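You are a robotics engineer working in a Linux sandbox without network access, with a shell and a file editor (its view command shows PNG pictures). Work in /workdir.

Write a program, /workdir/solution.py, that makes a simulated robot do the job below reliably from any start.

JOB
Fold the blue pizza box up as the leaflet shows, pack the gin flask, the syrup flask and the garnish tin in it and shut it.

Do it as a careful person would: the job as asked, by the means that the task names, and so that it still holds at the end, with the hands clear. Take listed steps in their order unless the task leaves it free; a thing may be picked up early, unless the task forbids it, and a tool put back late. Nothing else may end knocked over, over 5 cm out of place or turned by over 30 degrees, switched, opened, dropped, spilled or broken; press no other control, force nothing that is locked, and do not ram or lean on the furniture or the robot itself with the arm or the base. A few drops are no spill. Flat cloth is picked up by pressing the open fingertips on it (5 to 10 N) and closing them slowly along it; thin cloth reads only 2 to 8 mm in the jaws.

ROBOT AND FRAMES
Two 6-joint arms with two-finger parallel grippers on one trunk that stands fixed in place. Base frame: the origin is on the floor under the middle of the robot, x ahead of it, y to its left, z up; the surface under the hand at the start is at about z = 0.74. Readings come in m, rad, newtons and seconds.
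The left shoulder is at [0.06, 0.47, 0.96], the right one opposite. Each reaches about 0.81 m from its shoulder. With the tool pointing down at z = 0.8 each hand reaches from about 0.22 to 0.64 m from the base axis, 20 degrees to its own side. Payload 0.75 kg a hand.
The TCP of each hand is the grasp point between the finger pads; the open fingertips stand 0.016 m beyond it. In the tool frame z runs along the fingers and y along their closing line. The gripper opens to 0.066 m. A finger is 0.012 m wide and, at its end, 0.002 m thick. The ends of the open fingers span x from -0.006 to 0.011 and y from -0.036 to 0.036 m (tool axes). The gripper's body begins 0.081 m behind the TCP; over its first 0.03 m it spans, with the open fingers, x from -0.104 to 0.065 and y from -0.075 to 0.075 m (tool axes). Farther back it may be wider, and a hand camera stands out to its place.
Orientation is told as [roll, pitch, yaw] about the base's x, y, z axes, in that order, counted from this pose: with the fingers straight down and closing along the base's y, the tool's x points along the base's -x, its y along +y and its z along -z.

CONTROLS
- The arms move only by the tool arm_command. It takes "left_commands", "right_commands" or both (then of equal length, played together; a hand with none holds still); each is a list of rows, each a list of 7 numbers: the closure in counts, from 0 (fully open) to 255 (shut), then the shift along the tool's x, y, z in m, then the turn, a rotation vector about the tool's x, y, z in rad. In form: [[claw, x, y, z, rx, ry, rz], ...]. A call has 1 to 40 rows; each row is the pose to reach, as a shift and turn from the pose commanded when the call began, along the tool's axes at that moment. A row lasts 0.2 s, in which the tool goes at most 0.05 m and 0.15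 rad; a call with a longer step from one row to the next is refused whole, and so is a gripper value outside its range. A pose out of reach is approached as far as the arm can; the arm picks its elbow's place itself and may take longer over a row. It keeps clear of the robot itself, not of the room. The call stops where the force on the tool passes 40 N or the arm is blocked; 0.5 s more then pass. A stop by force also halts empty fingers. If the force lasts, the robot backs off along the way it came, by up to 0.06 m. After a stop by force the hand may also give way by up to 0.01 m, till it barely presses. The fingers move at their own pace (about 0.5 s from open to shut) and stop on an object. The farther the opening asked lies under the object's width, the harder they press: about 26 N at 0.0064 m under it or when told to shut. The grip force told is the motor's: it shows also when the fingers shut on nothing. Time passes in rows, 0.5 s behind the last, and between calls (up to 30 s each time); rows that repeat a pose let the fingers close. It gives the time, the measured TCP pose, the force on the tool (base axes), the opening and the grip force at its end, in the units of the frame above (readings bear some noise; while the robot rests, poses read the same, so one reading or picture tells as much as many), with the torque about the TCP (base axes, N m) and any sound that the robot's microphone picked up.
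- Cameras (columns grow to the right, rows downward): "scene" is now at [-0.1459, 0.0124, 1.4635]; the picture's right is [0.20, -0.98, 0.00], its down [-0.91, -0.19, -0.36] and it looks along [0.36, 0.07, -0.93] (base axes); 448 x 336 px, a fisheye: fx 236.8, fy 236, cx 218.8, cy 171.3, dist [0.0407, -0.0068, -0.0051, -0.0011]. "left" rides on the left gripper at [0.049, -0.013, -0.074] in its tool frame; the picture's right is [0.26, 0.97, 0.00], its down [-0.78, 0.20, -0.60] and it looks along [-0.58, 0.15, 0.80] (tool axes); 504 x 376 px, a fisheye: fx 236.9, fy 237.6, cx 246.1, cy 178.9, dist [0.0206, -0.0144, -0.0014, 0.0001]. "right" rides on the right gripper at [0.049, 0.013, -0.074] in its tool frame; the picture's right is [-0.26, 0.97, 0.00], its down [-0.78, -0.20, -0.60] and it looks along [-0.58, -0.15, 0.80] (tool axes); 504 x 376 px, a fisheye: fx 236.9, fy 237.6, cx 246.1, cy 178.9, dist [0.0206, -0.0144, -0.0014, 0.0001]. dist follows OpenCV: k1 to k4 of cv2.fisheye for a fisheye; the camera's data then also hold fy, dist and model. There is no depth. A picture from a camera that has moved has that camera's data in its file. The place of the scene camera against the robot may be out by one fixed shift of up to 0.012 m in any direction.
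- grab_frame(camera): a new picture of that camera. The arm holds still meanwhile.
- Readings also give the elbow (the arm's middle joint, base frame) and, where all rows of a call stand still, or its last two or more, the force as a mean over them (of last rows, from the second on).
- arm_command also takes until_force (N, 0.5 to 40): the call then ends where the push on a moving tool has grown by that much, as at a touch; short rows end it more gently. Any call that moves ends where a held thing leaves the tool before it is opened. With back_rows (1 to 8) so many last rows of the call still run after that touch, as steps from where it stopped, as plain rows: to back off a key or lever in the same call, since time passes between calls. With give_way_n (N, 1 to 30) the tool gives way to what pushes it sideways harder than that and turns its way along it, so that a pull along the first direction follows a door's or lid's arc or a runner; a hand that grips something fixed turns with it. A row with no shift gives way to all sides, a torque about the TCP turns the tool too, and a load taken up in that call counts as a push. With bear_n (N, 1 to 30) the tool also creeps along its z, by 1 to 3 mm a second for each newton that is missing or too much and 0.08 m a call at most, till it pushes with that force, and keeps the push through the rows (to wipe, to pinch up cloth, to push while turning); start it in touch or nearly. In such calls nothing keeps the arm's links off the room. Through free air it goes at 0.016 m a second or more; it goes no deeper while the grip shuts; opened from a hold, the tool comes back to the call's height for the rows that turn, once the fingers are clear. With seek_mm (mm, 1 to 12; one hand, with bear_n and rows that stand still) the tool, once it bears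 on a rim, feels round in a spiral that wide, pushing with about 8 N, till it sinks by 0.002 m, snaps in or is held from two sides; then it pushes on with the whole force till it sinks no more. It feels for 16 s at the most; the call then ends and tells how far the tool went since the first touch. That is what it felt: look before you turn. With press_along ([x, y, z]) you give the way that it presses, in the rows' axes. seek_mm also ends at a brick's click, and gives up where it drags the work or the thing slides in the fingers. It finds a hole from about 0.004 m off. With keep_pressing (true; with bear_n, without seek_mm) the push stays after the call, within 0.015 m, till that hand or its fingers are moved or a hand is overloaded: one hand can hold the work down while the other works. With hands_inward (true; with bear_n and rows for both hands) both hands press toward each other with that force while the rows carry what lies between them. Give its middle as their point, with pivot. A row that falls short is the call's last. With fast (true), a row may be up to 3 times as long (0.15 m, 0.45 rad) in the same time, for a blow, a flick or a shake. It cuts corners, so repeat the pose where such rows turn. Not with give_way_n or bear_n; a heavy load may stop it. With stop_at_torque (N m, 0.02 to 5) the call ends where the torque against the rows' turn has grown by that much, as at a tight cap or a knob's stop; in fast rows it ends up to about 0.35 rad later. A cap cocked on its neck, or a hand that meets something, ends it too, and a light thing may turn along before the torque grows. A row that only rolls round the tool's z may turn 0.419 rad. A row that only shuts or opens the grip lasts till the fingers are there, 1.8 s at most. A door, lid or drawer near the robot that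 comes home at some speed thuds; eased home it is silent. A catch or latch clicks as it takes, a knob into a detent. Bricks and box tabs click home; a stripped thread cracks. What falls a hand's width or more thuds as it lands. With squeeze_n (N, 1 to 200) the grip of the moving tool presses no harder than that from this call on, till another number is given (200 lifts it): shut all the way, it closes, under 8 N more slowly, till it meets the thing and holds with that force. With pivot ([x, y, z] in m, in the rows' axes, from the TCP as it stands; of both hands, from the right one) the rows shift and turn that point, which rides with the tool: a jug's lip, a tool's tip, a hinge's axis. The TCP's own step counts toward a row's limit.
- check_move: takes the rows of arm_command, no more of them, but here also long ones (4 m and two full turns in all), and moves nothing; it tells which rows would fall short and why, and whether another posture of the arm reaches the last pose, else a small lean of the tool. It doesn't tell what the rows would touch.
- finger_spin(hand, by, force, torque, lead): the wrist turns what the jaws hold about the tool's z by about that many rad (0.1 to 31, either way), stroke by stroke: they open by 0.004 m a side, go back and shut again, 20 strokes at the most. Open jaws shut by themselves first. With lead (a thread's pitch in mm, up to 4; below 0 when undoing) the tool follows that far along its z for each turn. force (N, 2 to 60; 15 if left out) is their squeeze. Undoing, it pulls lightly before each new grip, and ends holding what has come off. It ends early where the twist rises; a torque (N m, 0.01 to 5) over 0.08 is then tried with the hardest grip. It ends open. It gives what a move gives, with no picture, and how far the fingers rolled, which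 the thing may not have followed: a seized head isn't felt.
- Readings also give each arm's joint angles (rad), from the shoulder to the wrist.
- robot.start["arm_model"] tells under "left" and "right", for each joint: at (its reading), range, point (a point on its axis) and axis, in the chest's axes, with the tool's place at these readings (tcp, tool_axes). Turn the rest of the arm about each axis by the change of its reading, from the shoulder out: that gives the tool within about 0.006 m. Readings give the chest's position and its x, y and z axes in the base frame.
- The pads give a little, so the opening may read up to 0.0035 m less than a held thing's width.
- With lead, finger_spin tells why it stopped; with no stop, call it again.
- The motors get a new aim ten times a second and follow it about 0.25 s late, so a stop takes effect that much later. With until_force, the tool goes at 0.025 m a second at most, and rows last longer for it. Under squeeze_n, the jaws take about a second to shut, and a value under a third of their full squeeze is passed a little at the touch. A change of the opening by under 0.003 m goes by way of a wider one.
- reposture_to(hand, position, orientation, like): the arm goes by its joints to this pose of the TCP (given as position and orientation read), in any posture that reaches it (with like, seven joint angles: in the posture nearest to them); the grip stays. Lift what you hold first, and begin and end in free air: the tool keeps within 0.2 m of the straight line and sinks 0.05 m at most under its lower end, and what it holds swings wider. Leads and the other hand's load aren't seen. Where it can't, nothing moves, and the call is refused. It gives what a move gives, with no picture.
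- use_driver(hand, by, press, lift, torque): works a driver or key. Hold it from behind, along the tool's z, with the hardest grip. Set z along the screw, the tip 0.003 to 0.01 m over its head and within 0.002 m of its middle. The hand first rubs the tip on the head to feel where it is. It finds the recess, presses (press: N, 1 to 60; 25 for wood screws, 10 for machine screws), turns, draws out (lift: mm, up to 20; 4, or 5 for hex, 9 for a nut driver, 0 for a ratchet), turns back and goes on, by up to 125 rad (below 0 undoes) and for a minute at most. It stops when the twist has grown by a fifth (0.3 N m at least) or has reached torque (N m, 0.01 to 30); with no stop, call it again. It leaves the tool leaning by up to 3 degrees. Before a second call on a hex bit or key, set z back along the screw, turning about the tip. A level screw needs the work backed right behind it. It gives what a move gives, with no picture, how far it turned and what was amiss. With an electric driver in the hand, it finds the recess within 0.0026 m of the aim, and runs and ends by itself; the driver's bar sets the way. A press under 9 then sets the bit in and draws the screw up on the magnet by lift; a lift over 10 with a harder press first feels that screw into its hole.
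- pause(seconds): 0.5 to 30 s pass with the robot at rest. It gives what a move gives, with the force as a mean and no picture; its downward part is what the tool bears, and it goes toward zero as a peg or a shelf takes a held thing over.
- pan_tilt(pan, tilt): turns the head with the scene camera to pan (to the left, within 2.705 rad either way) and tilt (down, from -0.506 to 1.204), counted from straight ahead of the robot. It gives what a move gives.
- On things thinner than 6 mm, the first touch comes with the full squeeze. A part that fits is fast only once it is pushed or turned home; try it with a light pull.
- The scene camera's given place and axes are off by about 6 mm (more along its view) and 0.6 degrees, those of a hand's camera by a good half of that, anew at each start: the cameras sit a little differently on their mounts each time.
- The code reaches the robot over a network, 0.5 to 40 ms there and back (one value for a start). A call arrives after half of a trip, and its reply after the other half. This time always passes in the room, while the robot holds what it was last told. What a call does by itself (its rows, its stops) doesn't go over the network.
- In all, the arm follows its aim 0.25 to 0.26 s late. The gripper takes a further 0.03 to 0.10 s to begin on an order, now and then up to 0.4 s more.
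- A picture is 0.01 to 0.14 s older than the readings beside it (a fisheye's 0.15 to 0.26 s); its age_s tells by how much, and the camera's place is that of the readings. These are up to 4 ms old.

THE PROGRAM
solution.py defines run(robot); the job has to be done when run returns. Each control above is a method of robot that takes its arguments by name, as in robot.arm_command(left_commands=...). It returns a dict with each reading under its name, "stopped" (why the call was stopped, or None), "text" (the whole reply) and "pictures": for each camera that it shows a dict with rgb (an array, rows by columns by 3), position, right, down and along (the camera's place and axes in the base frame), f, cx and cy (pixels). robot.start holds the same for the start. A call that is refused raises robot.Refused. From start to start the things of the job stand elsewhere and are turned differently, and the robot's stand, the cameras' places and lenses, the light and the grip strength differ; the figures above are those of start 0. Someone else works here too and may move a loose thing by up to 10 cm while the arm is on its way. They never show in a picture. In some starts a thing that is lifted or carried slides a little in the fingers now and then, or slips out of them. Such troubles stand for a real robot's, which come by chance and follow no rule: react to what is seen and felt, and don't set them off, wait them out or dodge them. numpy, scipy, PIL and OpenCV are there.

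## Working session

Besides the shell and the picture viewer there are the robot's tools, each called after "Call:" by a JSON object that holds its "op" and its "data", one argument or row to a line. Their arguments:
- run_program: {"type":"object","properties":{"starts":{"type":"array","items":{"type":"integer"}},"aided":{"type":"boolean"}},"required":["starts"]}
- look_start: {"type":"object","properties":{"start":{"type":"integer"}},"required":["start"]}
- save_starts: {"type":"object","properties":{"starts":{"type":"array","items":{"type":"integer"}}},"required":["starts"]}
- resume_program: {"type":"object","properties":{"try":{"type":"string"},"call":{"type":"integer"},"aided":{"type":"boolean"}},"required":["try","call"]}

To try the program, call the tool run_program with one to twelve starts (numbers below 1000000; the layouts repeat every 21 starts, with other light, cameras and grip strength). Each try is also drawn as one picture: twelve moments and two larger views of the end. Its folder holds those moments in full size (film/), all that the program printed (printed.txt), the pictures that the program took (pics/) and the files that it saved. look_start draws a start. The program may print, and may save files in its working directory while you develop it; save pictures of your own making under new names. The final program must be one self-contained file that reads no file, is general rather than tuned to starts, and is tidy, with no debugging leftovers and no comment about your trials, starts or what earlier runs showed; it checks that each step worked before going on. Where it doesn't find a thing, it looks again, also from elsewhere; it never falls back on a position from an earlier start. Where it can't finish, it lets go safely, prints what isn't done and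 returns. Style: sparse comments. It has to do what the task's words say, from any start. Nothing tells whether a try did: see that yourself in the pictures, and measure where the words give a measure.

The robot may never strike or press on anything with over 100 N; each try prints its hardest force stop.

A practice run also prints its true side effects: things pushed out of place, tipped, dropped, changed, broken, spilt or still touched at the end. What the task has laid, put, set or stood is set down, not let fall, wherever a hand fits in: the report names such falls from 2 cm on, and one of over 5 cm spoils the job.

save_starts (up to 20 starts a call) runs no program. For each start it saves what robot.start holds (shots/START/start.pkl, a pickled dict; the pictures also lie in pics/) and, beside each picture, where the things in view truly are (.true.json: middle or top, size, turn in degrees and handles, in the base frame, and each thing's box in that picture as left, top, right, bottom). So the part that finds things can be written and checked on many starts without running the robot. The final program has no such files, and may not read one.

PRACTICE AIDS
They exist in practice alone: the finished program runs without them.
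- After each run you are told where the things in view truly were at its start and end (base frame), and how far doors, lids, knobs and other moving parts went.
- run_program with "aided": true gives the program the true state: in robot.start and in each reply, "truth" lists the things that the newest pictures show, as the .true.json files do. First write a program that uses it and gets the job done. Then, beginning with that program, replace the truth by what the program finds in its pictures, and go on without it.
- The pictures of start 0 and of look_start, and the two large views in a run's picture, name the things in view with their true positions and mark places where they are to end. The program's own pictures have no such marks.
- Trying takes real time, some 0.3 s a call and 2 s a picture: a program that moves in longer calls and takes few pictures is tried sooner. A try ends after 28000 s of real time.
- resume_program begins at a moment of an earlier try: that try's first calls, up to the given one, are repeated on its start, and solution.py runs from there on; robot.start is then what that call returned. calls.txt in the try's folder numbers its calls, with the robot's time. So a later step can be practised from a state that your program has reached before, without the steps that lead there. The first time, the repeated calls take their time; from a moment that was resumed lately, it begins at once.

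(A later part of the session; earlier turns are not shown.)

```bash
cd /workdir && cat e.py
```

```text
cos, sin = (lambda t: math.cos(D(t))), (lambda t: math.sin(D(t)))
def press(g, a, x, y, R, force=20, opening=OPEN):
    B = g.trueB; a.spot = np.array([0.0035, 0, 0.016])
    L = lambda z: B @ hand([x, y, z], R)
    a.go(L(25), opening=opening); a.settle(L(12)); a.move(L(1), step=0.004)
    a.move(L(1), push=(0, 0, -force)); a.rest(); g.tell('press', a)
def rise(a, dz=0.03, **kw):
    a.move(pose([0, 0, dz]) @ a.want, step=0.01, **kw)
def park(g, a):
    s = SIDE[a.h]
    rise(a, 0.03); a.go(pose([0.33, -0.08 - 0.26 * s, 0.9], aim(90 + 90 * -s, 0, -20)), clear=0.09, opening=OPEN)
def drag(g, x, y):
    a = g.right
    for k in range(3):
        M = pose([x, y, TABLE] - g.trueB[:3, 3])
        if np.linalg.norm(M[:3, 3]) < 0.015: break
        press(g, a, 0, 0, aim(0), 8)
        a.move(M @ a.want, push=(0, 0, -8), step=0.006, turn=0.03); g.tell('dragged', a)
        rise(a)
def shift(g, x, y, yaw, tilt=False):
    a, l = g.right, g.left; a.spot = np.array([0.0035, 0, 0.016])
    if g.left.want[1, 3] < 0.1: park(g, g.left)
    goal = pose([x, y, TABLE], Rz(D(yaw)))
    B = g.trueB; H = lambda z: B @ hand([94, -50, z], aim(0))
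    a.go(H(70), opening=0.04, clear=0.07); B = locate(g, a)
    a.move(H(24), step=0.01); a.jaws(0, 3); g.tell('pinched', a)
    M = goal @ np.linalg.inv(g.trueB)
    a.move(H(27), M @ H(27), M @ H(24), step=0.008, turn=0.04); g.tell('moved', a)
    if tilt:
        B = M @ B
        press(g, l, -106, 20, aim(180, 0, -22), opening=0.004)
        arc = lambda t: B @ pose([-0.0915 + 0.183 * cos(t), 0, 0.183 * sin(t)], Ry(-D(t / 2))) @ hand([2.5, -50, 24], aim(0))
        a.move(*[arc(t) for t in range(6, 46, 6)], step=0.012); g.tell('tilted', a)
        g.pause(6); g.tell('held', a)
        a.move(*[arc(t) for t in (36, 30, 24, 18)], step=0.012)
        rise(l, 0.05); park(g, l)
        a.move(*[arc(t) for t in (12, 6, 0)], step=0.012); g.tell('lowered', a)
    a.jaws(0.03, 2); rise(a, 0.05); g.tell('shifted')
def leaning(g, h, x, y, lean):
    v = apply(np.linalg.inv(g.trueB), shoulder(h))[:2] - np.array([x, y]) / 1000
    return aim(math.degrees(math.atan2(v[1], v[0])) + 72, 0, -lean)
def scoop(g, a, E, R, path):
    # E: frame on the hinge, x outward; R: the flap's width; path: angle, lean, depth under the edge, push, lift
    a.spot = np.array([0.0035, 0.03, 0.016])
    def H(t, lean, out=0, dz=0, y=30):
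        return B @ E @ hand([R * cos(t) + out, 0, R * sin(t) + dz + 3 * sin(lean)], aim(0, -lean), y)
    F = lambda h, v: (B @ E)[:3, :3] @ [-h, 0, v]
    felt = lambda: 2 * g.last[a.h + '_grasp_force']
    for attempt in range(4):
        B = g.trueB
        a.go(H(0, 2, 6, 30), opening=0.06, clear=0.03 if attempt else 0.1)
        a.settle(H(0, 2, 5, 12))
        B = locate(g, a)
        a.move(H(0, 2, 5, -2), step=0.004, push=F(0, -4))
        dz = apply(np.linalg.inv(B) @ a.read(), a.spot)[2]; B = B @ pose([0, 0, dz])
        more = 2
        for k in range(2):
            a.move(H(0, 2 + 2 * k, -1, -1), step=0.003, push=F(11, -5)); g.tell('touch dz %.1f' % (dz * 1000), a)
            a.move(H(0, 20, -1, -1), turn=0.04, push=F(11, -6)); g.tell('roll', a)
            a.move(H(0, 20, 3, -1), H(0, 4 + 3 * k, 4, -1), step=0.003, turn=0.05, push=F(-2, -4)); g.tell('off', a)
        a.move(H(0, 7, -1, -1), step=0.003, push=F(12, -5)); g.tell('load', a)
        for t, lean, deep, push, lift in path:
            a.move(H(t, lean, -1, -deep), push=F(push + more, lift), step=0.003, turn=0.05); g.tell('%d +%.0f' % (t, more), a)
            if felt() < 0.15 * push: break
            if push > 9: more = np.clip(more + 0.8 * (push - felt()), -3, 8)
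            else: more /= 2
        else:
            return B, H, F
        rise(a, 0.01)
    raise Failed('slipped')
def side(g, s):
    a, l = g.right, g.left
    a.go(g.trueB @ hand([110 * s, -80, 80], aim(90 - 90 * s)))
    press(g, l, -45, 0, leaning(g, 'left', -45, 0, 35)) if s > 0 else press(g, l, 10, 15, aim(198, 0, -33))
    E = pose([0.0915 * s, -0.02, 0], Rz(D(90 - 90 * s)))
    if s > 0: B, H, F = scoop(g, a, E, 51.3, [(2, 12, 0, 10, 0), (6, 18, 0, 10, 1), (12, 20, 0, 10, 2), (20, 20, 0, 10, 1), (32, 18, 1, 9, 0), (45, 12, 3, 7, 0)])
    else:
        a.spot = np.array([0.0035, 0.03, 0.016]); t0 = math.degrees(g.true['side', s]); B = g.trueB
        H = lambda t, lean, out=0, dz=0: B @ E @ hand([51.3 * cos(t) + out, 0, 51.3 * sin(t) + dz], aim(0, -lean), 30)
        F = lambda h, v: (B @ E)[:3, :3] @ [-h, 0, v]
        a.go(H(t0, 5, 8, 20), opening=0.06); B = locate(g, a)
        a.move(H(t0, 5, 8, -12), H(t0, 8, -1, -12), push=[F(0, 0), F(3, 0)], step=0.005); g.tell('touch', a)
        a.move(*[H(t, 8, -1, -10) for t in np.linspace(t0, 50, 4)[1:]], push=F(3, 1), step=0.004); g.tell(50, a)
    a.move(H(60, 8, -1, -4 if s > 0 else -10), H(75, 4, 0, -10), push=[F(7, 0), F(5, 0)], step=0.004); g.tell(75, a)
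    r = lambda t: 36 + max(0, t - 100) / 9
    arc = lambda t: B @ E @ hand([r(t) * cos(t) + 1.5 * sin(t), -25 * s, r(t) * sin(t) + 1.5 - 1.5 * cos(t)], aim(0, 0, 0 if s > 0 else 12), 14)
    a.move(arc(90), opening=0.028, push=F(5, 0), step=0.005); a.spot[1] = 0.014
    U = np.linspace(90, 155, 7)[1:]
    a.move(*[arc(u) for u in U], push=[F(5 * sin(u), 5 * cos(u)) for u in U], step=0.006)
    def reached():
        x, _, z = apply(np.linalg.inv(B @ E) @ a.read(), a.spot) * 1000
        return math.degrees(math.atan2(z - 1.5, x) + math.asin(1.5 / math.hypot(x, z - 1.5)))
    u = 155
    for k in range(8):
        g.tell('over %.0f %.0f' % (u, reached()), a)
        if reached() > 154.5: break
        u += min(6, 157.5 - reached()); a.move(arc(u), push=F(5 * sin(u), 5 * cos(u)), step=0.002, hold=3)
    a.force = a.force / 2; a.rest()
    g.pause(12); g.tell('held %.0f' % reached(), a)
    a.move(*[pose([0, 0, -0.003 * (u < 125)]) @ arc(u) for u in np.linspace(150, 80, 6)[1:]], step=0.008); g.tell('back', a)
    rise(a, 0.04); locate(g, a); g.tell('rest')
    park(g, l)
def ears(g):
    a, l = g.right, g.left
    press(g, l, 0, 180, aim(180, 0, -30), 8)
    a.spot = np.array([0.0035, 0, 0.016])
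    for s, e in ((1, 1), (-1, 1), (1, -1), (-1, -1)):
        B = g.trueB
        def P(t, z=34):
            return B @ pose([0.0915 * s, 0.0932 * e, 0], Rz(D(t * s * e))) @ hand([0, 30 * e, z], aim(0 if s * e > 0 else 180, 0, -14 * min(1, max(0, 1 - t / 70)) * (s > 0 < e)))
        a.go(P(-22, 68), opening=0.05, clear=0.068)
        B = locate(g, a)
        a.move(P(-22), step=0.01); a.move(P(-15), opening=0, hold=3); g.tell('pinched', a)
        a.move(*[P(t) for t in np.linspace(0, 146, 11)], turn=0.09); g.tell('ear', a)
        g.pause(10)
        a.move(*[P(t) for t in np.linspace(146, 90, 5)], turn=0.12); a.jaws(0.02, 2); a.move(P(90, 68), step=0.012); g.tell('rest')
    rise(l)
def crack(g):
    a, l = g.right, g.left; a.spot = np.array([0.0035, 0, 0.016])
    B = g.trueB; H = lambda z, t=0: B @ pose([0, 0.0965, 0], Rx(-D(t))) @ pose([0, -0.0965, 0]) @ hand([92, -60, z], Rx(D(t * 0.7)) @ aim(0))
    a.go(H(70), opening=0.04, clear=0.07); B = locate(g, a)
    a.move(H(26), step=0.01); a.jaws(0, 3); g.tell('pinched', a)
    press(g, l, 0, 111, aim(180, 0, -25), opening=0.004)
    a.move(*[H(26, t) for t in range(6, 40, 6)], step=0.012); g.tell('tilted', a)
    g.pause(6); g.tell('held', a)
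    a.move(*[H(26, t) for t in (30, 24, 18)], step=0.012)
    rise(l, 0.07)
    a.move(*[H(26, t) for t in (12, 6, 0)], step=0.012); g.tell('lowered', a)
    a.jaws(0.03, 2); rise(a, 0.05); park(g, l); g.tell('cracked')
def front(g):
    a, r = g.left, g.right
    press(g, r, -10, -20, aim(0, 0, -33))
    E = pose([-0.015, 0.0965, 0], Rz(D(90)))
    a.spot = np.array([0.0035, 0.03, 0.016]); t0 = math.degrees(g.true['front']); B = g.trueB
    H = lambda t, lean, out=0, dz=0, y=30: B @ E @ hand([105.5 * cos(t) + out, 0, 105.5 * sin(t) + dz], aim(0, -lean), y)
    F = lambda h, v: (B @ E)[:3, :3] @ [-h, 0, v]
    a.go(H(t0, 20, 12, 20), opening=0.06); B = locate(g, a)
    a.move(H(t0, 20, 16, -16), H(t0, 24, -6, -16), step=0.008); g.tell('touch', a)
    a.move(*[H(t, 32 - t / 2.5, -6, -16) for t in np.linspace(t0, 50, 5)[1:]], push=F(1, 1), step=0.006); g.tell(50, a)
    a.move(H(60, 8, -3, -16), H(72, 8, 0, -16), H(85, 8, 1, -16, 22), H(95, 8, 1, -16, 14), opening=[0.06, 0.06, 0.044, 0.028], push=F(3, 0), step=0.006); g.tell(92, a)
    g.pause(8)
    a.move(*[H(t, 8, 2, -14, 14) for t in (80, 65, 50, 40)], step=0.012); a.move(H(40, 8, 10, 35, 14)); g.tell('rest')
def roll(g):
    r = g.right; rise(g.left, 0.02); r.move(pose([0, 0.03, 0]) @ r.want, push=(0, 0, -8), step=0.006); r.move(r.want, push=(0, 0, -20)); r.rest(); g.tell('dragged')
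    g.trueB = g.trueB if g.tb else pose([0, 0.028, 0]) @ g.trueB
    a = g.left; a.spot = np.array([0.0035, -0.036, 0.016]); B = g.trueB
    E = pose([-0.02, 0, 0], Rz(D(90)))
    def H(f, t, i, lean, out=0, up=0):
        P = panel_frames({'front': D(f), 'top': D(t), 'inner': D(i)})['inner']
        way = D(max(f + t + i, 122 - lean))
        y, z = apply(P, [0, 0.202, 0])[1:] * 1000 - 28 * np.array([math.cos(way), math.sin(way)])
        return B @ E @ hand([y + out, 0, z + up], aim(0, -lean, 10), -36)
    F = lambda f, way: B[:3, :3] @ [0, -f * sin(way), f * cos(way)]
    f0 = math.degrees(g.true['front'])
    if f0 < 30: raise Failed('low')
    a.move(H(f0, 0, 0, 20, 12, 50), opening=OPEN); B = locate(g, a)
    a.move(H(f0, 0, 0, 20, 12), H(f0, 0, 0, 20), step=0.008); g.tell('at', a)
    a.move(*[H(f, 0, 0, 20) for f in np.linspace(f0, 92, 5)[1:]], push=F(2, 90), step=0.008); g.tell('up', a)
    for T in ((12, 25, 40), (55, 70, 90)):
        a.move(*[H(92, t, 0, 20) for t in T], push=[F(8, 90 + t) for t in T], step=0.005); g.tell('top', a)
    def G(y, z, lean):
        w = (98 - y) / cos(lean)
        return B @ E @ hand([y - 3, 0, z], aim(0, -lean, 10), -w / 2), w / 1000
    tip = lambda: apply(np.linalg.inv(B) @ a.read(), a.spot)[2] * 1000
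    for y, z, lean in ((60, 46, 20), (63, 34, 14), (67, 22, 7), (71, 14, 0)):
        T, w = G(y, z, lean); a.spot[1] = -w / 2
        a.move(T, opening=w, push=(0, 0, -11), step=0.003); g.tell('down %d' % z, a)
    for k in range(5):
        if tip() < 9.5: break
        z -= min(4, tip() - 7.5); a.move(G(y, z, 0)[0], push=(0, 0, -11), step=0.001, hold=1); g.tell('more', a)
    z = tip()
    for y in (77, 83, 89):
        T, w = G(y, z, 0); a.spot[1] = -w / 2
        a.move(T, opening=w - 0.005 - 0.004 * (y > 85), push=(0, 0, -5), step=0.003, hold=2); g.tell('in %d' % y, a)
    a.move(G(y, z - 3, 0)[0], push=(0, 0, -15), hold=1); g.tell('pushed', a)
    a.move(G(y, z - 3, -8)[0], push=(0, 0, -15), turn=0.04); g.tell('seat', a)
    g.pause(3)
    a.move(G(91, 8, 0)[0], opening=0.03, hold=1); g.tell('open', a); a.jaws(OPEN, 2); rise(a, 0.09); g.tell('done', a); locate(g, a)
def hold(g, goal=None):
    l = g.left; l.spot = np.array([0.0035, 0, 0.016]); B = g.trueB
    H = lambda z: B @ hand([0, 93, z], aim(90, 0, 10))
    l.go(H(75), opening=0.045, clear=0.075); B = locate(g, l)
    l.move(H(20), step=0.012); l.jaws(0, 4); g.tell('hold', l)
    if goal is not None:
        M = goal @ np.linalg.inv(g.trueB); B = M @ B
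        l.move(H(20), step=0.008, turn=0.04); g.tell('moved', l)
    return B, H
def back(g):
    a, l = g.right, g.left
    park(g, a)
    B, H = hold(g, pose([LID[0], LID[1], TABLE], Rz(D(LID[2]))))
    tilt = lambda t: B @ pose([0, 0.098, 0], Rx(-D(t))) @ pose([0, -0.098, 0]) @ np.linalg.inv(B) @ H(20)
    Bt = g.trueB
    a.spot = np.array([0.0035, -0.033, 0.016])
    def arc(t, r=196):
        z, y = np.array([0, cos(t - 14), -sin(t - 14)]), np.array([0, sin(t - 14), cos(t - 14)])
        return Bt @ hand([0, -96.5 - r * cos(t), r * sin(t)], np.c_[np.cross(y, z), y, z], -33)
    a.go(pose([0, -0.11, 0.02]) @ arc(25), opening=OPEN, clear=0.14)
    l.move(tilt(9), tilt(18), turn=0.05); g.frame('scene'); g.tell('tilted', l)
    a.move(arc(25), step=0.015); g.tell('under', a)
    l.move(tilt(8), tilt(-4), turn=0.05); l.move(tilt(-4), push=(0, 0, -4)); l.rest(); g.tell('flat', l)
    for T in ((32, 40), (50, 60, 70), (80, 90), (97,)):
        a.move(*[arc(t) for t in T], step=0.015); g.tell(T[-1], a)
    g.pause(8)
    a.move(*[arc(t) for t in (85, 70, 55, 38)], arc(38, 310), step=0.025); g.frame('scene'); g.tell('rest', a)
def swing(g, yaw):
    l = g.left; c = apply(g.trueB, [0, 0.093, 0])
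    M = pose(c) @ pose([0, 0, 0], Rz(D(yaw - g.tb[3]))) @ pose(-c)
    l.move(M @ l.want, turn=0.04, push=(0, 0, -4)); l.rest(); g.frame('scene'); g.tell('swung')
def lid_angles(g):
    return {'back': math.asin((g.things['lid']['centre'][2] - 0.7415) / 0.1427) - 0.64 * g.true['lid'], 'lid': g.true['lid']}
def wing(g, s):
    a = g.right; a.spot = np.array([0.0035, 0, 0.016])
    swing(g, -3 if s > 0 else 10)
    B = g.trueB; ang = lid_angles(g)
    z, y = np.array([-s * sin(12), cos(12), 0]), np.array([0, 0, 1]); R = np.c_[np.cross(y, z), y, z]
    def P(t, slack=0, out=0):
        return B @ panel_frames({**ang, ('wing', s): D(t)})['wing', s] @ hand(np.array([112 * s, -313, 1.5]) + (20 - out) * z, R @ Rz(-s * D(slack)))
    a.go(P(0, 0, 60), opening=0.05, clear=0.2); a.settle(P(0, 0, 35)); a.look(); a.move(P(0), step=0.012); a.jaws(0.009, 3); g.tell('forked', a)
    a.move(*[P(t, 21) for t in (0, 10, 20, 30, 45, 60, 75, 90, 105)], turn=0.08); g.tell(105, a)
    g.pause(5)
    a.move(P(90, 21), P(75, 21), P(60, 5), turn=0.12); a.jaws(0.03, 2); a.move(P(60, 0, 60), step=0.015); g.tell('rest', a)
def flap(g):
    a = g.right; a.spot = np.array([0.0035, 0, 0.016])
    swing(g, 0)
    B = g.trueB; b0, l0 = lid_angles(g).values()
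    def P(t, out=0):
        return B @ panel_frames({'back': b0, 'lid': l0, 'flap': D(t)})['flap'] @ hand([0, -352 - out, 1.5], np.array([[-1, 0, 0], [0, 0, 1], [0, 1, 0]]))
    a.go(P(0, 50), opening=OPEN, clear=0.2); a.settle(P(0, 35)); a.look(); a.move(P(0), step=0.012); a.jaws(0, 4); g.tell('pinched', a)
    for T in ((10, 20, 30), (45, 60, 75, 90, 105), (115, 124)):
        a.move(*[P(t) for t in T], turn=0.08); g.tell(T[-1], a)
    g.pause(10)
    a.move(*[P(t) for t in (110, 95, 75)], turn=0.12); a.jaws(0.03, 2); a.move(P(75, 45), step=0.015); g.frame('scene'); g.tell('rest', a)
def cost(h, T):
    q = ik(h, T[:3, 3], T[:3, :3])
    if q is None or (q < LOW + 0.1).any() or (q > HIGH - 0.1).any() or q[4] < 0.25: return 1e3
    d = np.linalg.norm(T[:3, 3] - T[:3, 2] * L3 - shoulder(h))
    return (max(0, d - 0.55) / 0.02) ** 2 + (max(0, 0.3 - d) / 0.05) ** 2 + 0.1 * q[5] ** 2
def carry(g, a, name, goal, heading):
    t = g.things[name]; a.spot = np.array([0.0035, 0, 0.016]); c = np.r_[t['centre'][:2], TABLE]; w = t['size'][0]
    P = lambda c, yaw, lean, z: pose(c) @ hand([0, 0, z], aim(yaw, 0, lean))
    ways = [(u, v, lean) for u in (range(0, 360, 15) if 'tin' in name else (t['yaw'], t['yaw'] + 180)) for v in (heading, heading + 180) for lean in range(-15, 35, 5)]
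    u, v, lean = min(ways, key=lambda k: cost(a.h, P(c, k[0], k[2], 5)) + cost(a.h, P(goal, k[1], k[2], 8)) + (k[2] / 20) ** 2)
    print(name, u, v, lean)
    a.go(P(c, u, lean, 70), opening=OPEN, clear=0.11); a.look(); g.frame('scene')
    if np.linalg.norm(c[:2] - g.things[name]['centre'][:2]) > 0.005: return carry(g, a, name, goal, heading)
    a.settle(P(c, u, lean, 35)); a.move(P(c, u, lean, 6), step=0.006); a.jaws(0, 4); g.tell('picked %s' % name, a)
    a.go(P(goal, v, lean, 70), clear=0.09); a.look(); a.settle(P(goal, v, lean, 45)); a.move(P(goal, v, lean, 8), step=0.005, push=(0, 0, -4)); g.tell('down', a)
    a.jaws(w + 0.006, 3); rise(a, 0.08); a.look(); g.tell('put %s' % (np.round(apply(np.linalg.inv(g.trueB), g.things[name]['centre']) * 1000),), a)
def pack(g):
    l = g.left; g.right.go(pose([0.36, -0.42, 1.0], aim(0, 0, 0)), clear=0.24, opening=OPEN)
    l.move(pose([0, 0.015, 0]) @ l.want, step=0.008); l.jaws(0.03, 2); rise(l, 0.09); g.frame('scene')
    for name, x, y in (('garnish tin', 0, -52), ('syrup flask', 30, 28), ('gin flask', -30, 28)):
        carry(g, l, name, apply(g.trueB, [x / 1000, y / 1000, 0]), g.tb[3])
def rehold(g):
    hold(g); g.frame('scene')
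def frame_of(y, z):
    y = np.array(y, float) / np.linalg.norm(y); z = np.array(z, float); z = z - y * (z @ y); z /= np.linalg.norm(z)
    return np.c_[np.cross(y, z), y, z]
def lid_at(t):
    bend = min(6, max(0, t - 36) / 7)
    return panel_frames({'back': D(min(90, t - bend)), 'lid': D(max(bend, t - 90))})['lid']
def corner(B, t, x, off=0, deep=27):
    F = lid_at(t); e = np.interp(t, (36, 90, 120, 180), (5, 15, 32, 50))
    R = frame_of(F[:3, :3] @ [-math.sqrt(66 ** 2 - deep ** 2), 0, -deep], [0, cos(e), -sin(e)])
    return B @ hand(apply(F, np.array([x - 60, -267.6, -off - 1]) / 1000) * 1000, R, 33)
def beside(B, t, x=0, out=0, w=0.0):
    F = panel_frames({'back': D(90), 'lid': D(t - 90), ('wing', -1): D(100)})['wing', -1]; al = 168 - t
    z0, n = np.array([sin(al), cos(al), 0]), np.array([0, 0, 1])
    return B @ pose([x / 1000, out / 1000, 0]) @ F @ hand([-97, -255, 0], frame_of(cos(32) * n - sin(32) * z0, cos(32) * z0 + sin(32) * n), w / 2 + 3)
def total(g):
    g.frame('scene'); return math.degrees(g.true['lid']) + 90
def lift(g):
    a, l = g.right, g.left; B = g.trueB; a.spot = np.array([0.0035, 0.033, 0.016]); l.spot = np.array([0.0035, 0, 0.016])
    t0 = math.degrees(sum(lid_angles(g).values())); print('t0', t0)
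    S = lambda y, z: B @ hand([25, y, z], frame_of([1, 0, 0], [0, -cos(40), -sin(40)]))
    l.go(S(150, 80), opening=OPEN, clear=0.11); l.settle(S(125, 50)); l.look(); l.move(S(108, 36), S(99, 36), step=0.005); l.rest(); g.tell('stopper', l)
    a.go(pose([0, -0.1, 0.01]) @ corner(B, t0, 116, 15), opening=OPEN, clear=0.24); a.look(); a.move(corner(B, t0, 116, 15), step=0.015); g.tell('under', a)
    for T in ((t0 + 5, 55, 70, 85), (100, 110, 120, 128)):
        a.move(*[corner(B, t, 116) for t in T], step=0.015); g.frame('scene'); g.tell(T[-1], a)
    g.pause(5); l.move(S(115, 38), S(140, 90), step=0.01); g.frame('scene'); g.tell('free')
    l.move(beside(B, 124, -45, 70)); l.look(); a.look(); g.frame('scene'); g.tell('ready', a)
def tuck(g):
    a, l = g.right, g.left; B = g.trueB; t0 = total(g)
    off = (np.linalg.inv(B) @ a.want)[:3, 3] - corner(np.eye(4), t0, 116)[:3, 3]; print('off', off * 1000)
    g.off = off = pose(off * [0, 1, 1]); l.spot = np.array([0.0035, 0.015, 0])
    C = lambda t, x: corner(B @ off, t, x)
    l.settle(beside(B, t0, -42)); l.look(); l.move(beside(B, t0, -42), opening=0.002, hold=3); g.tell('beside', l)
    def F(t, side, down): return B[:3, :3] @ ([side, 0, 0] + down * np.array([0, cos(t), -sin(t)]))
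    l.move(beside(B, t0, -20), step=0.005, push=F(t0, 1.5, 0)); a.look(); g.frame('scene'); g.tell('touch', l)
    together(a, [C(t0, 104)], l, [beside(B, t0, -16)], 0.004, (F(t0, -2, 1), F(t0, 2, 0))); a.look(); g.frame('scene'); g.tell('both', l); g.tell('', a)
    together(a, [C(t0, 78)], l, [beside(B, t0, 3)], 0.004, (F(t0, -8, 1), F(t0, 8, 0))); a.look(); l.look(); g.frame('scene'); g.tell('squeezed', l); g.tell('', a)
    for T in ((128, 132), (137, 143)):
        together(a, [C(t, 78) for t in T], l, [beside(B, t, 3) for t in T], 0.005, (F(T[0], -8, 1), F(T[0], 8, 0))); a.look(); g.frame('scene'); g.tell(T[-1], l)
    together(a, [C(143, 98)], l, [beside(B, 143, -25)], 0.008); l.move(beside(B, 143, -25, 120), step=0.02); a.look(); l.jaws(OPEN, 3); l.look(); g.tell('let go', a)
def shut(g):
    a, l = g.right, g.left; B = g.trueB; C = lambda t, x: corner(B @ g.off, t, x)
    def K(t, f, out=0):
        F = panel_frames({'back': D(89), 'lid': D(t - 89), 'flap': D(f)})['flap']
        return B @ pose([0, out / 1000, 0]) @ hand(apply(F, [0, -0.351, -0.001]) * 1000, frame_of([1, 0, 0], [0, -cos(25), -sin(25)]) @ Rz(FL))
    l.move(K(160, 70, 50)); l.look()
    a.move(*[C(t, 98) for t in (153, 160)], step=0.008); l.look(); t = total(g); g.tell(160, a)
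    l.settle(K(t, 70, 12)); l.move(K(t, 108), step=0.005, push=(0, -4, 0)); l.look(); g.tell('flap', l)
    together(a, [C(t, 98) for t in (166, 171)], l, [K(166, 106), K(171, 100)], 0.005, ((0, 0, -6), (0, -4, 0))); l.look(); g.tell('flap in', l)
    l.move(pose([0, 0.04, 0.02]) @ l.want, step=0.01); l.look(); g.tell('away', l)
    a.move(C(176, 104), C(180, 108), push=(0, 0, -14), step=0.005); l.look(); g.tell('pressed', a)
    g.pause(10); rise(a, 0.08); g.frame('scene'); g.tell('shut'); g.pause(20); l.look(); g.frame('scene'); g.tell('later')
FL = 0
LID, WS = (0.37, -0.06, 0), (1, 1, 1)
STAGES = [('drag', lambda g: drag(g, 0.36, -0.14)), ('far', lambda g: side(g, 1)), ('shift', lambda g: shift(g, 0.415, -0.115, -8, True)), ('near', lambda g: side(g, -1)), ('shift2', lambda g: shift(g, 0.36, -0.125, 0)), ('ears', ears),
          ('crack', crack), ('raise', front), ('roll', roll), ('back', back), ('wing1', lambda g: wing(g, 1)), ('wing2', lambda g: wing(g, -1)), ('flap', flap), ('pack', pack), ('lift', lift), ('tuck', tuck), ('shut', shut), ('end', None)]
```

```bash
cd /workdir && cat arm.py dev.py mk.py dry.py o.sh
```

```text
TABLE = 0.74
OPEN = 0.066
FRICTION = np.array([3, 20, 9, 5, 5, 5]) / 1000
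SAG = np.array([0, 14, -2, 0, 12, 0]) / 1000
YIELD = np.array([5.5, 3.5, 2.3, 10, 8, 40]) / 1000
LOW = np.array([-3.0, -1.75, 0.25, -3.0, -1.8, -3.0])
HIGH = np.array([3.0, 1.18, 3.0, 3.0, 2.15, 3.0])


class Failed(Exception):
    pass


def blend(A, B, k):
    return pose(A[:3, 3] + (B[:3, 3] - A[:3, 3]) * k, A[:3, :3] @ expR(logR(A[:3, :3].T @ B[:3, :3]) * k))


def apart(A, B):
    return np.linalg.norm(A[:3, 3] - B[:3, 3]), np.linalg.norm(logR(A[:3, :3].T @ B[:3, :3]))


def claw(opening):
    return int(round(255 * (1 - np.clip(opening / OPEN, 0, 1))))


class Arm:
    """One arm: keeps the commanded pose and leads the joints by their friction and sag."""

    def __init__(self, rig, h):
        self.rig, self.h = rig, h
        self.want = self.read()
        self.sent = self.want.copy()
        self.q = ik(h, self.want[:3, 3], self.want[:3, :3], q6(rig.last, h))
        self.lead = np.zeros(6)
        self.trim = np.zeros(6)
        self.force, self.spot = np.zeros(3), np.array([0.0035, 0, 0.016])
        self.grip = claw(self.opening())
        self.mount = mount_guess(h)

    def read(self):
        r = self.rig.last
        return pose(r[self.h + '_position'], rpy2R(r[self.h + '_orientation']))

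    def opening(self):
        return self.rig.last[self.h + '_opening']

    def solve(self, T, near=None):
        q = ik(self.h, T[:3, 3], T[:3, :3], self.q if near is None else near)
        return q if q is not None and (q > LOW).all() and (q < HIGH).all() else None

    def strain(self, q, force):
        """How far the joints give when the fingertip pushes with this force."""
        _, R, J = fk(self.h, q, True)
        return YIELD * (J.T @ np.r_[force, np.cross(R @ self.spot, force)])

    def command(self):
        return pose(*fk(self.h, self.q + self.lead * FRICTION - SAG + self.trim + self.strain(self.q, self.force)))

    def plan(self, poses, opening, push, step, turn):
        """Commanded poses and claw values along the straight legs through poses."""
        out, last = [], self.sent
        for T, width, F in zip(poses, opening, push):
            start, F0, F = self.want, self.force, self.force if F is None else np.array(F, float)
            d, a = apart(start, T)
            n = max(1, math.ceil(max(d / step, a / turn, np.linalg.norm(F - F0) / 4) - 1e-6))
            self.grip = self.grip if width is None else claw(width)
            for k in range(1, n + 1):
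                q = self.solve(blend(start, T, k / n))
                self.lead = np.clip(self.lead + (q - self.q) / 0.003 + self.strain(q, (F - F0) / n) / 0.006, -1, 1)
                self.q, self.force = q, F0 + (F - F0) * k / n
                C = self.command()
                d, a = apart(last, C)
                m = max(1, math.ceil(max(d / 0.048, a / 0.145)))
                out += [(blend(last, C, j / m), self.grip) for j in range(1, m + 1)]
                last = C
            self.want = T
        return out

    def reaches(self, *poses):
        start, q = self.want, self.q
        for T in poses:
            for k in np.linspace(0, 1, 9)[1:]:
                q = self.solve(blend(start, T, k), q)
                if q is None:
                    return False
            start = T
        return True

    def rows(self, part):
        inv = np.linalg.inv(self.sent)
        self.sent = part[-1][0]
        return [[g, *map(float, (inv @ C)[:3, 3]), *map(float, logR((inv @ C)[:3, :3]))] for C, g in part]

    def move(self, *poses, opening=None, push=(0, 0, 0), step=0.03, turn=0.1, hold=0, **kw):
        if not self.reaches(*poses):
            raise Failed('the %s hand cannot reach %s' % (self.h, np.round(poses[-1][:3, 3], 3)))
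        opening, push = (v if isinstance(v, list) else [v] * len(poses) for v in (opening, push))
        plan = self.plan(poses, opening, push, step, turn)
        plan += plan[-1:] * hold
        while plan:
            part = plan[:40]
            r = self.rig.send(**{self.h + '_commands': self.rows(part)}, **kw)
            if 'out of reach' in r['text']:
                raise Failed('the %s hand was held back' % self.h)
            if r['stopped'] and 'held thing' in r['stopped']:
                self.sent = self.read()
                plan = plan[max(0, int(re.search(r'row (\d+)', r['stopped'])[1]) - 1):]
                plan.insert(0, (blend(self.sent, plan[0][0], 0.5), plan[0][1]))
            elif r['stopped']:
                self.want = self.sent = self.read()
                self.q, self.lead, self.force = self.solve(self.want), np.zeros(6), np.zeros(3)
                break
            else:
                plan = plan[40:]
        return r

    def go(self, T, clear=0.1, opening=None):
        """Up to the height clear over the table, across by the joints, and down to T."""
        def over(P):
            return pose(P[:3, 3] + [0, 0, max(0.0, TABLE + clear - apply(P, [0, 0, 0.016])[2])], P[:3, :3])

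        q0, q1 = self.solve(over(self.want)), ik(self.h, over(T)[:3, 3], T[:3, :3])
        if q0 is None or q1 is None:
            raise Failed('the %s hand cannot get to %s' % (self.h, np.round(T[:3, 3], 3)))
        n = 1 + int(np.abs(q1 - q0).max() / 0.14)
        way = [over(pose(*fk(self.h, q0 + (q1 - q0) * k / n))) for k in range(n + 1)]
        return self.move(*way, T, opening=[None] + [opening] * (n + 1), step=0.04, turn=0.14)

    def jaws(self, opening, hold=1, **kw):
        self.grip = claw(opening)
        return self.rig.send(**{self.h + '_commands': [[self.grip] + [0.0] * 6] * hold}, **kw)

    def rest(self):
        """Drops the lead: the joints' friction keeps the pose and the push."""
        self.lead = np.zeros(6)
        return self.rig.send(**{self.h + '_commands': self.rows([(self.command(), self.grip)])})

    def settle(self, T, tol=0.0015, tries=3):
        """Goes to T in free air and takes out what the readings show is left."""
        self.move(T, step=0.02)
        for _ in range(tries):
            now = self.read()
            d, a = apart(now, T)
            if d < tol and a < 6 * tol:
                break
            q = self.solve(now)
            sent = ik(self.h, self.sent[:3, 3], self.sent[:3, :3], q)
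            self.trim = np.clip(sent - q + SAG - self.lead * FRICTION, -0.025, 0.025)
            self.want, self.q = now, q
            self.move(T)

    def look(self):
        self.rig.pause(0.5)
        cam = Cam(self.rig.frame(self.h))
        C = self.read() @ self.mount
        cam.p, cam.R = C[:3, 3], C[:3, :3]
        return cam


def together(a, poses_a, b, poses_b, step=0.01, pushes=((0, 0, 0), (0, 0, 0))):
    """Moves both arms through their poses, leg by leg in step."""
    if not (a.reaches(*poses_a) and b.reaches(*poses_b)):
        raise Failed('the hands cannot reach the lid')
    plans = [], []
    for leg in zip(poses_a, poses_b):
        parts = [arm.plan([T], [None], [F], step, 0.1) for arm, T, F in zip((a, b), leg, pushes)]
        n = max(map(len, parts))
        for plan, part in zip(plans, parts):
            plan += [part[k * len(part) // n] for k in range(n)]
    return a.rig.send(**{arm.h + '_commands': arm.rows(plan) for arm, plan in zip((a, b), plans)})
import pickle, base64
np.set_printoptions(suppress=True, linewidth=200, precision=1)
LOG = []
import builtins
def print(*a, **k):
    with open('out.txt', 'a') as f: builtins.print(*a, file=f, **k)
NAMES = {'left side': ('side', 1), 'right side': ('side', -1), 'front wall': 'front', 'wall top': 'top', 'inner wall': 'inner', 'back wall': 'back', 'lid': 'lid', 'lid flap': 'flap',
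         'left lid wing': ('wing', 1), 'right lid wing': ('wing', -1), 'left front ear': ('ear', 1, 1), 'left back ear': ('ear', 1, -1), 'right front ear': ('ear', -1, 1), 'right back ear': ('ear', -1, -1)}
def short(k): return k if isinstance(k, str) else k[0][0] + ''.join('+' if s > 0 else '-' for s in k[1:])
class Rig:
    def __init__(s, robot):
        s.robot = robot; s.last = robot.start; s.true = {}; s.trueB = None; s.calls = 0; s.things = {}; s.told = {}; s.note(s.last, 0)
        s.left, s.right = Arm(s, 'left'), Arm(s, 'right')
        if STATE:
            st = pickle.loads(base64.b64decode(STATE))
            for h in SIDE: vars(getattr(s, h)).update(st.pop(h))
            vars(s).update(st)
        else:
            for a in (s.left, s.right):
                a.sent = pose(a.sent[:3, 3] + [0, 0, 0.003], R0)
                a.mount = fit_mount(a.h, [s.last['pictures'][a.h]])[0]
    def mark(s, name):
        st = {k: v for k, v in vars(s).items() if k not in ('robot', 'last', 'left', 'right')}
        for h in SIDE: st[h] = {k: v for k, v in vars(getattr(s, h)).items() if k != 'rig'}
        pickle.dump(st, open('cp_%s.pkl' % name, 'wb')); print('--', name, 'call', s.calls, 't %.0f' % s.last['t'])
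    def note(s, r, n=1):
        s.calls += n
        for t in r.get('truth', []):
            n = t['name'].replace('blue pizza box ', ''); s.things[n] = t
            if 'now' in t and n in NAMES: s.true[NAMES[n]] = D(t['now'])
            if n == 'blue pizza box': s.trueB = pose([*t['centre'][:2], 0.74], Rz(D(t['yaw'] - 180))); s.tb = (*t['centre'], (t['yaw']) % 360 - 180, t['tilt'])
        LOG.append(dict(r={a: b for a, b in r.items() if a not in ('scene', 'left', 'right', 'arm_model')}, last={a: b for a, b in s.last.items() if a not in ('text', 'pictures', 'truth', 'scene', 'left', 'right', 'arm_model')}, true=dict(s.true), trueB=s.trueB, call=s.calls, mount={h: getattr(s, h).mount for h in SIDE if hasattr(s, h)}))
    def send(s, **kw):
        s.last = s.robot.arm_command(**kw); s.note(s.last)
        if s.last['stopped']: print('   STOP', s.calls, s.last['stopped'])
        for l in s.last['text'].split('\n'):
            if l and not l.startswith(('t:', 'left_', 'right_', 'left joints', 'right joints', 'chest', 'head', 'stop')): print('   TEXT', s.calls, l[:200])
        return s.last
    def frame(s, c):
        r = s.robot.grab_frame(camera=c); s.note(r); return r['pictures'][c]
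    def pause(s, t):
        s.last = s.robot.pause(seconds=t); s.note(s.last)
    def head(s, pan, tilt):
        s.last = s.robot.pan_tilt(pan=pan, tilt=tilt); s.note(s.last)
    def tell(s, what, a=None):
        x = ''
        if a is not None: x = 'tip %s op %.0f f %.1f F %s' % (apply(np.linalg.inv(s.trueB) @ a.read(), a.spot) * 1000, a.opening() * 1000, s.last[a.h + '_grasp_force'], np.round(s.last[a.h + '_contact_force']).astype(int))
        now = {k: round(math.degrees(v), 1 if abs(v) < 0.1 else None) for k, v in s.true.items()}; now['box'] = s.tb
        print('#%d' % s.calls, what, x, ' '.join('%s=%s' % (short(k), v) for k, v in now.items() if (v != s.told.get(k) if k == 'box' else abs(v - s.told.get(k, 0)) > 0.25))); s.told = now
def run(robot):
    g = Rig(robot)
    try:
        names = [n for n, _ in STAGES]
        for name, f in STAGES[names.index(FROM) if STATE else 0:]:
            g.mark(name)
            if name == UNTIL: break
            f(g)
    except Failed as e: print('FAILED', e)
    finally: pickle.dump(LOG, open('log.pkl', 'wb'))
def hand(tip, R, y=0.0):
    return pose(np.array(tip) / 1000 - R @ [0.0035, y / 1000, 0.016], R)
def aim(yaw, roll=0, pitch=0):
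    # closing line (tool y) along box heading yaw; roll lifts the +y finger; pitch leans the body to tool +x
    return Rz(D(yaw - 90)) @ R0 @ Rx(-D(roll)) @ Ry(-D(pitch))
def locate(g, a, B=None, free=None):
    cam = a.look(); B0 = g.trueB if B is None else B
    Bh, ang, good, sure = fit_box(cam, B0, g.true, free, spread=(0.008, 0.008, 0.002, 0.03, 0.03, 0.03), about=a.read()[:3, 3])
    T = np.linalg.inv(Bh) @ a.read()
    print('  fit', g.calls, good, 'corr', (apply(Bh, T[:3, 3]) - apply(B0, T[:3, 3])) * 1000, np.degrees(logR(Bh[:3, :3] @ B0[:3, :3].T)))
    return Bh if np.linalg.norm(apply(Bh, T[:3, 3]) - apply(B0, T[:3, 3])) < 0.011 else B0
# usage: mk.py [UNTIL] [RUN FROM]
import sys,base64,pickle,os
a=sys.argv[1:]; until=a[0] if a else ''; st='';fr=''
if len(a)>1:
    import glob
    d=glob.glob(f'runs/{a[1]}*')[0]; b=open(f'{d}/cp_{a[2]}.pkl','rb').read(); st=base64.b64encode(b).decode(); fr=a[2]; print('resume',d,'call',pickle.loads(b)['calls'])
open('solution.py','w').write(''.join(open(f).read() for f in ('kin.py','cam.py','model.py','arm.py','dev.py','e.py')+(('x.py',) if os.environ.get('X') else ()))+f'\nSTATE, FROM, UNTIL = {st!r}, {fr!r}, {until!r}\n')
# usage: dry.py x y yaw stage... : reach check without the robot
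import sys,pickle,traceback
src=''.join(open(f).read() for f in ('kin.py','cam.py','model.py','arm.py','dev.py','e.py'))+"\nSTATE=FROM=UNTIL=''\n"
exec(src)
print=builtins.print
class Mock:
    def __init__(s):
        s.start=pickle.load(open('shots/12/start.pkl','rb')); s.start.pop('truth',None); s.r=dict(s.start); s.T={h:pose(s.r[h+'_position'],rpy2R(s.r[h+'_orientation'])) for h in SIDE}; s.r['text']=''; s.r['stopped']=None
    def arm_command(s,**kw):
        for h in SIDE:
            if h+'_commands' in kw:
                a=getattr(g,h); T=pose(*fk(h,a.q)); s.r[h+'_position']=T[:3,3]; s.r[h+'_orientation']=Rot.from_matrix(T[:3,:3]@R0).as_euler('xyz'); s.r[h+'_opening']=OPEN*(1-a.grip/255)
                W=T[:3,3]-T[:3,2]*L3; far[h]=max(far[h],np.linalg.norm(W-shoulder(h))); qs[h].append(a.q)
                s.r['t']+=.2*len(kw[h+'_commands'])+.5
        return dict(s.r)
    def pause(s,seconds): return dict(s.r)
def locate(g,a,*r,**k): return g.trueB
g=Rig(Mock()); x,y,w=map(float,sys.argv[1:4]); g.trueB=pose([x,y,TABLE],Rz(D(w))); g.tb=(0,0,0,w); Arm.look=lambda a:0; g.tell=g.frame=lambda *a:0
g.true={k:0. for k in PANELS}; g.true['side',1]=g.true['side',-1]=D(83)
g.true['back']=D(36)
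g.things={'lid':{'centre':[0,0,0.7415+0.1427*math.sin(D(34))]}}
import os
exec(os.environ.get('SET',''))
g.true['front']=D(48 if 'roll' in sys.argv else 16)
np.set_printoptions(precision=2)
if 'roll' in sys.argv: press(g,g.right,-10,-20,aim(0,0,-33)) if (far:={h:0 for h in SIDE}) and (qs:={h:[] for h in SIDE}) else 0
for n,f in STAGES:
    if n in sys.argv[4:]:
        far={h:0 for h in SIDE}; qs={h:[] for h in SIDE}
        try: f(g); print(n,'ok',end=' ')
        except Failed as e: print(n,e,[l.lineno for l in traceback.extract_tb(e.__traceback__)],[src.split('\n')[l.lineno-1].strip()[:80] for l in traceback.extract_tb(e.__traceback__) if l.filename=='<string>'][1:3])
        for h in SIDE:
            if qs[h]: print('\n  ',h,'%.3f'%far[h],np.min(qs[h],0),np.max(qs[h],0),end='')
        print()
d=$(ls -d runs/*|tail -1); echo $d; sed -n "/-- ${1:-}/,\$p" $d/out.txt | grep -v "^  fit" | sed 's/F \[[^]]*\]//; s/, 0.74[0-9]//; s/  */ /g' | cut -c1-170
```

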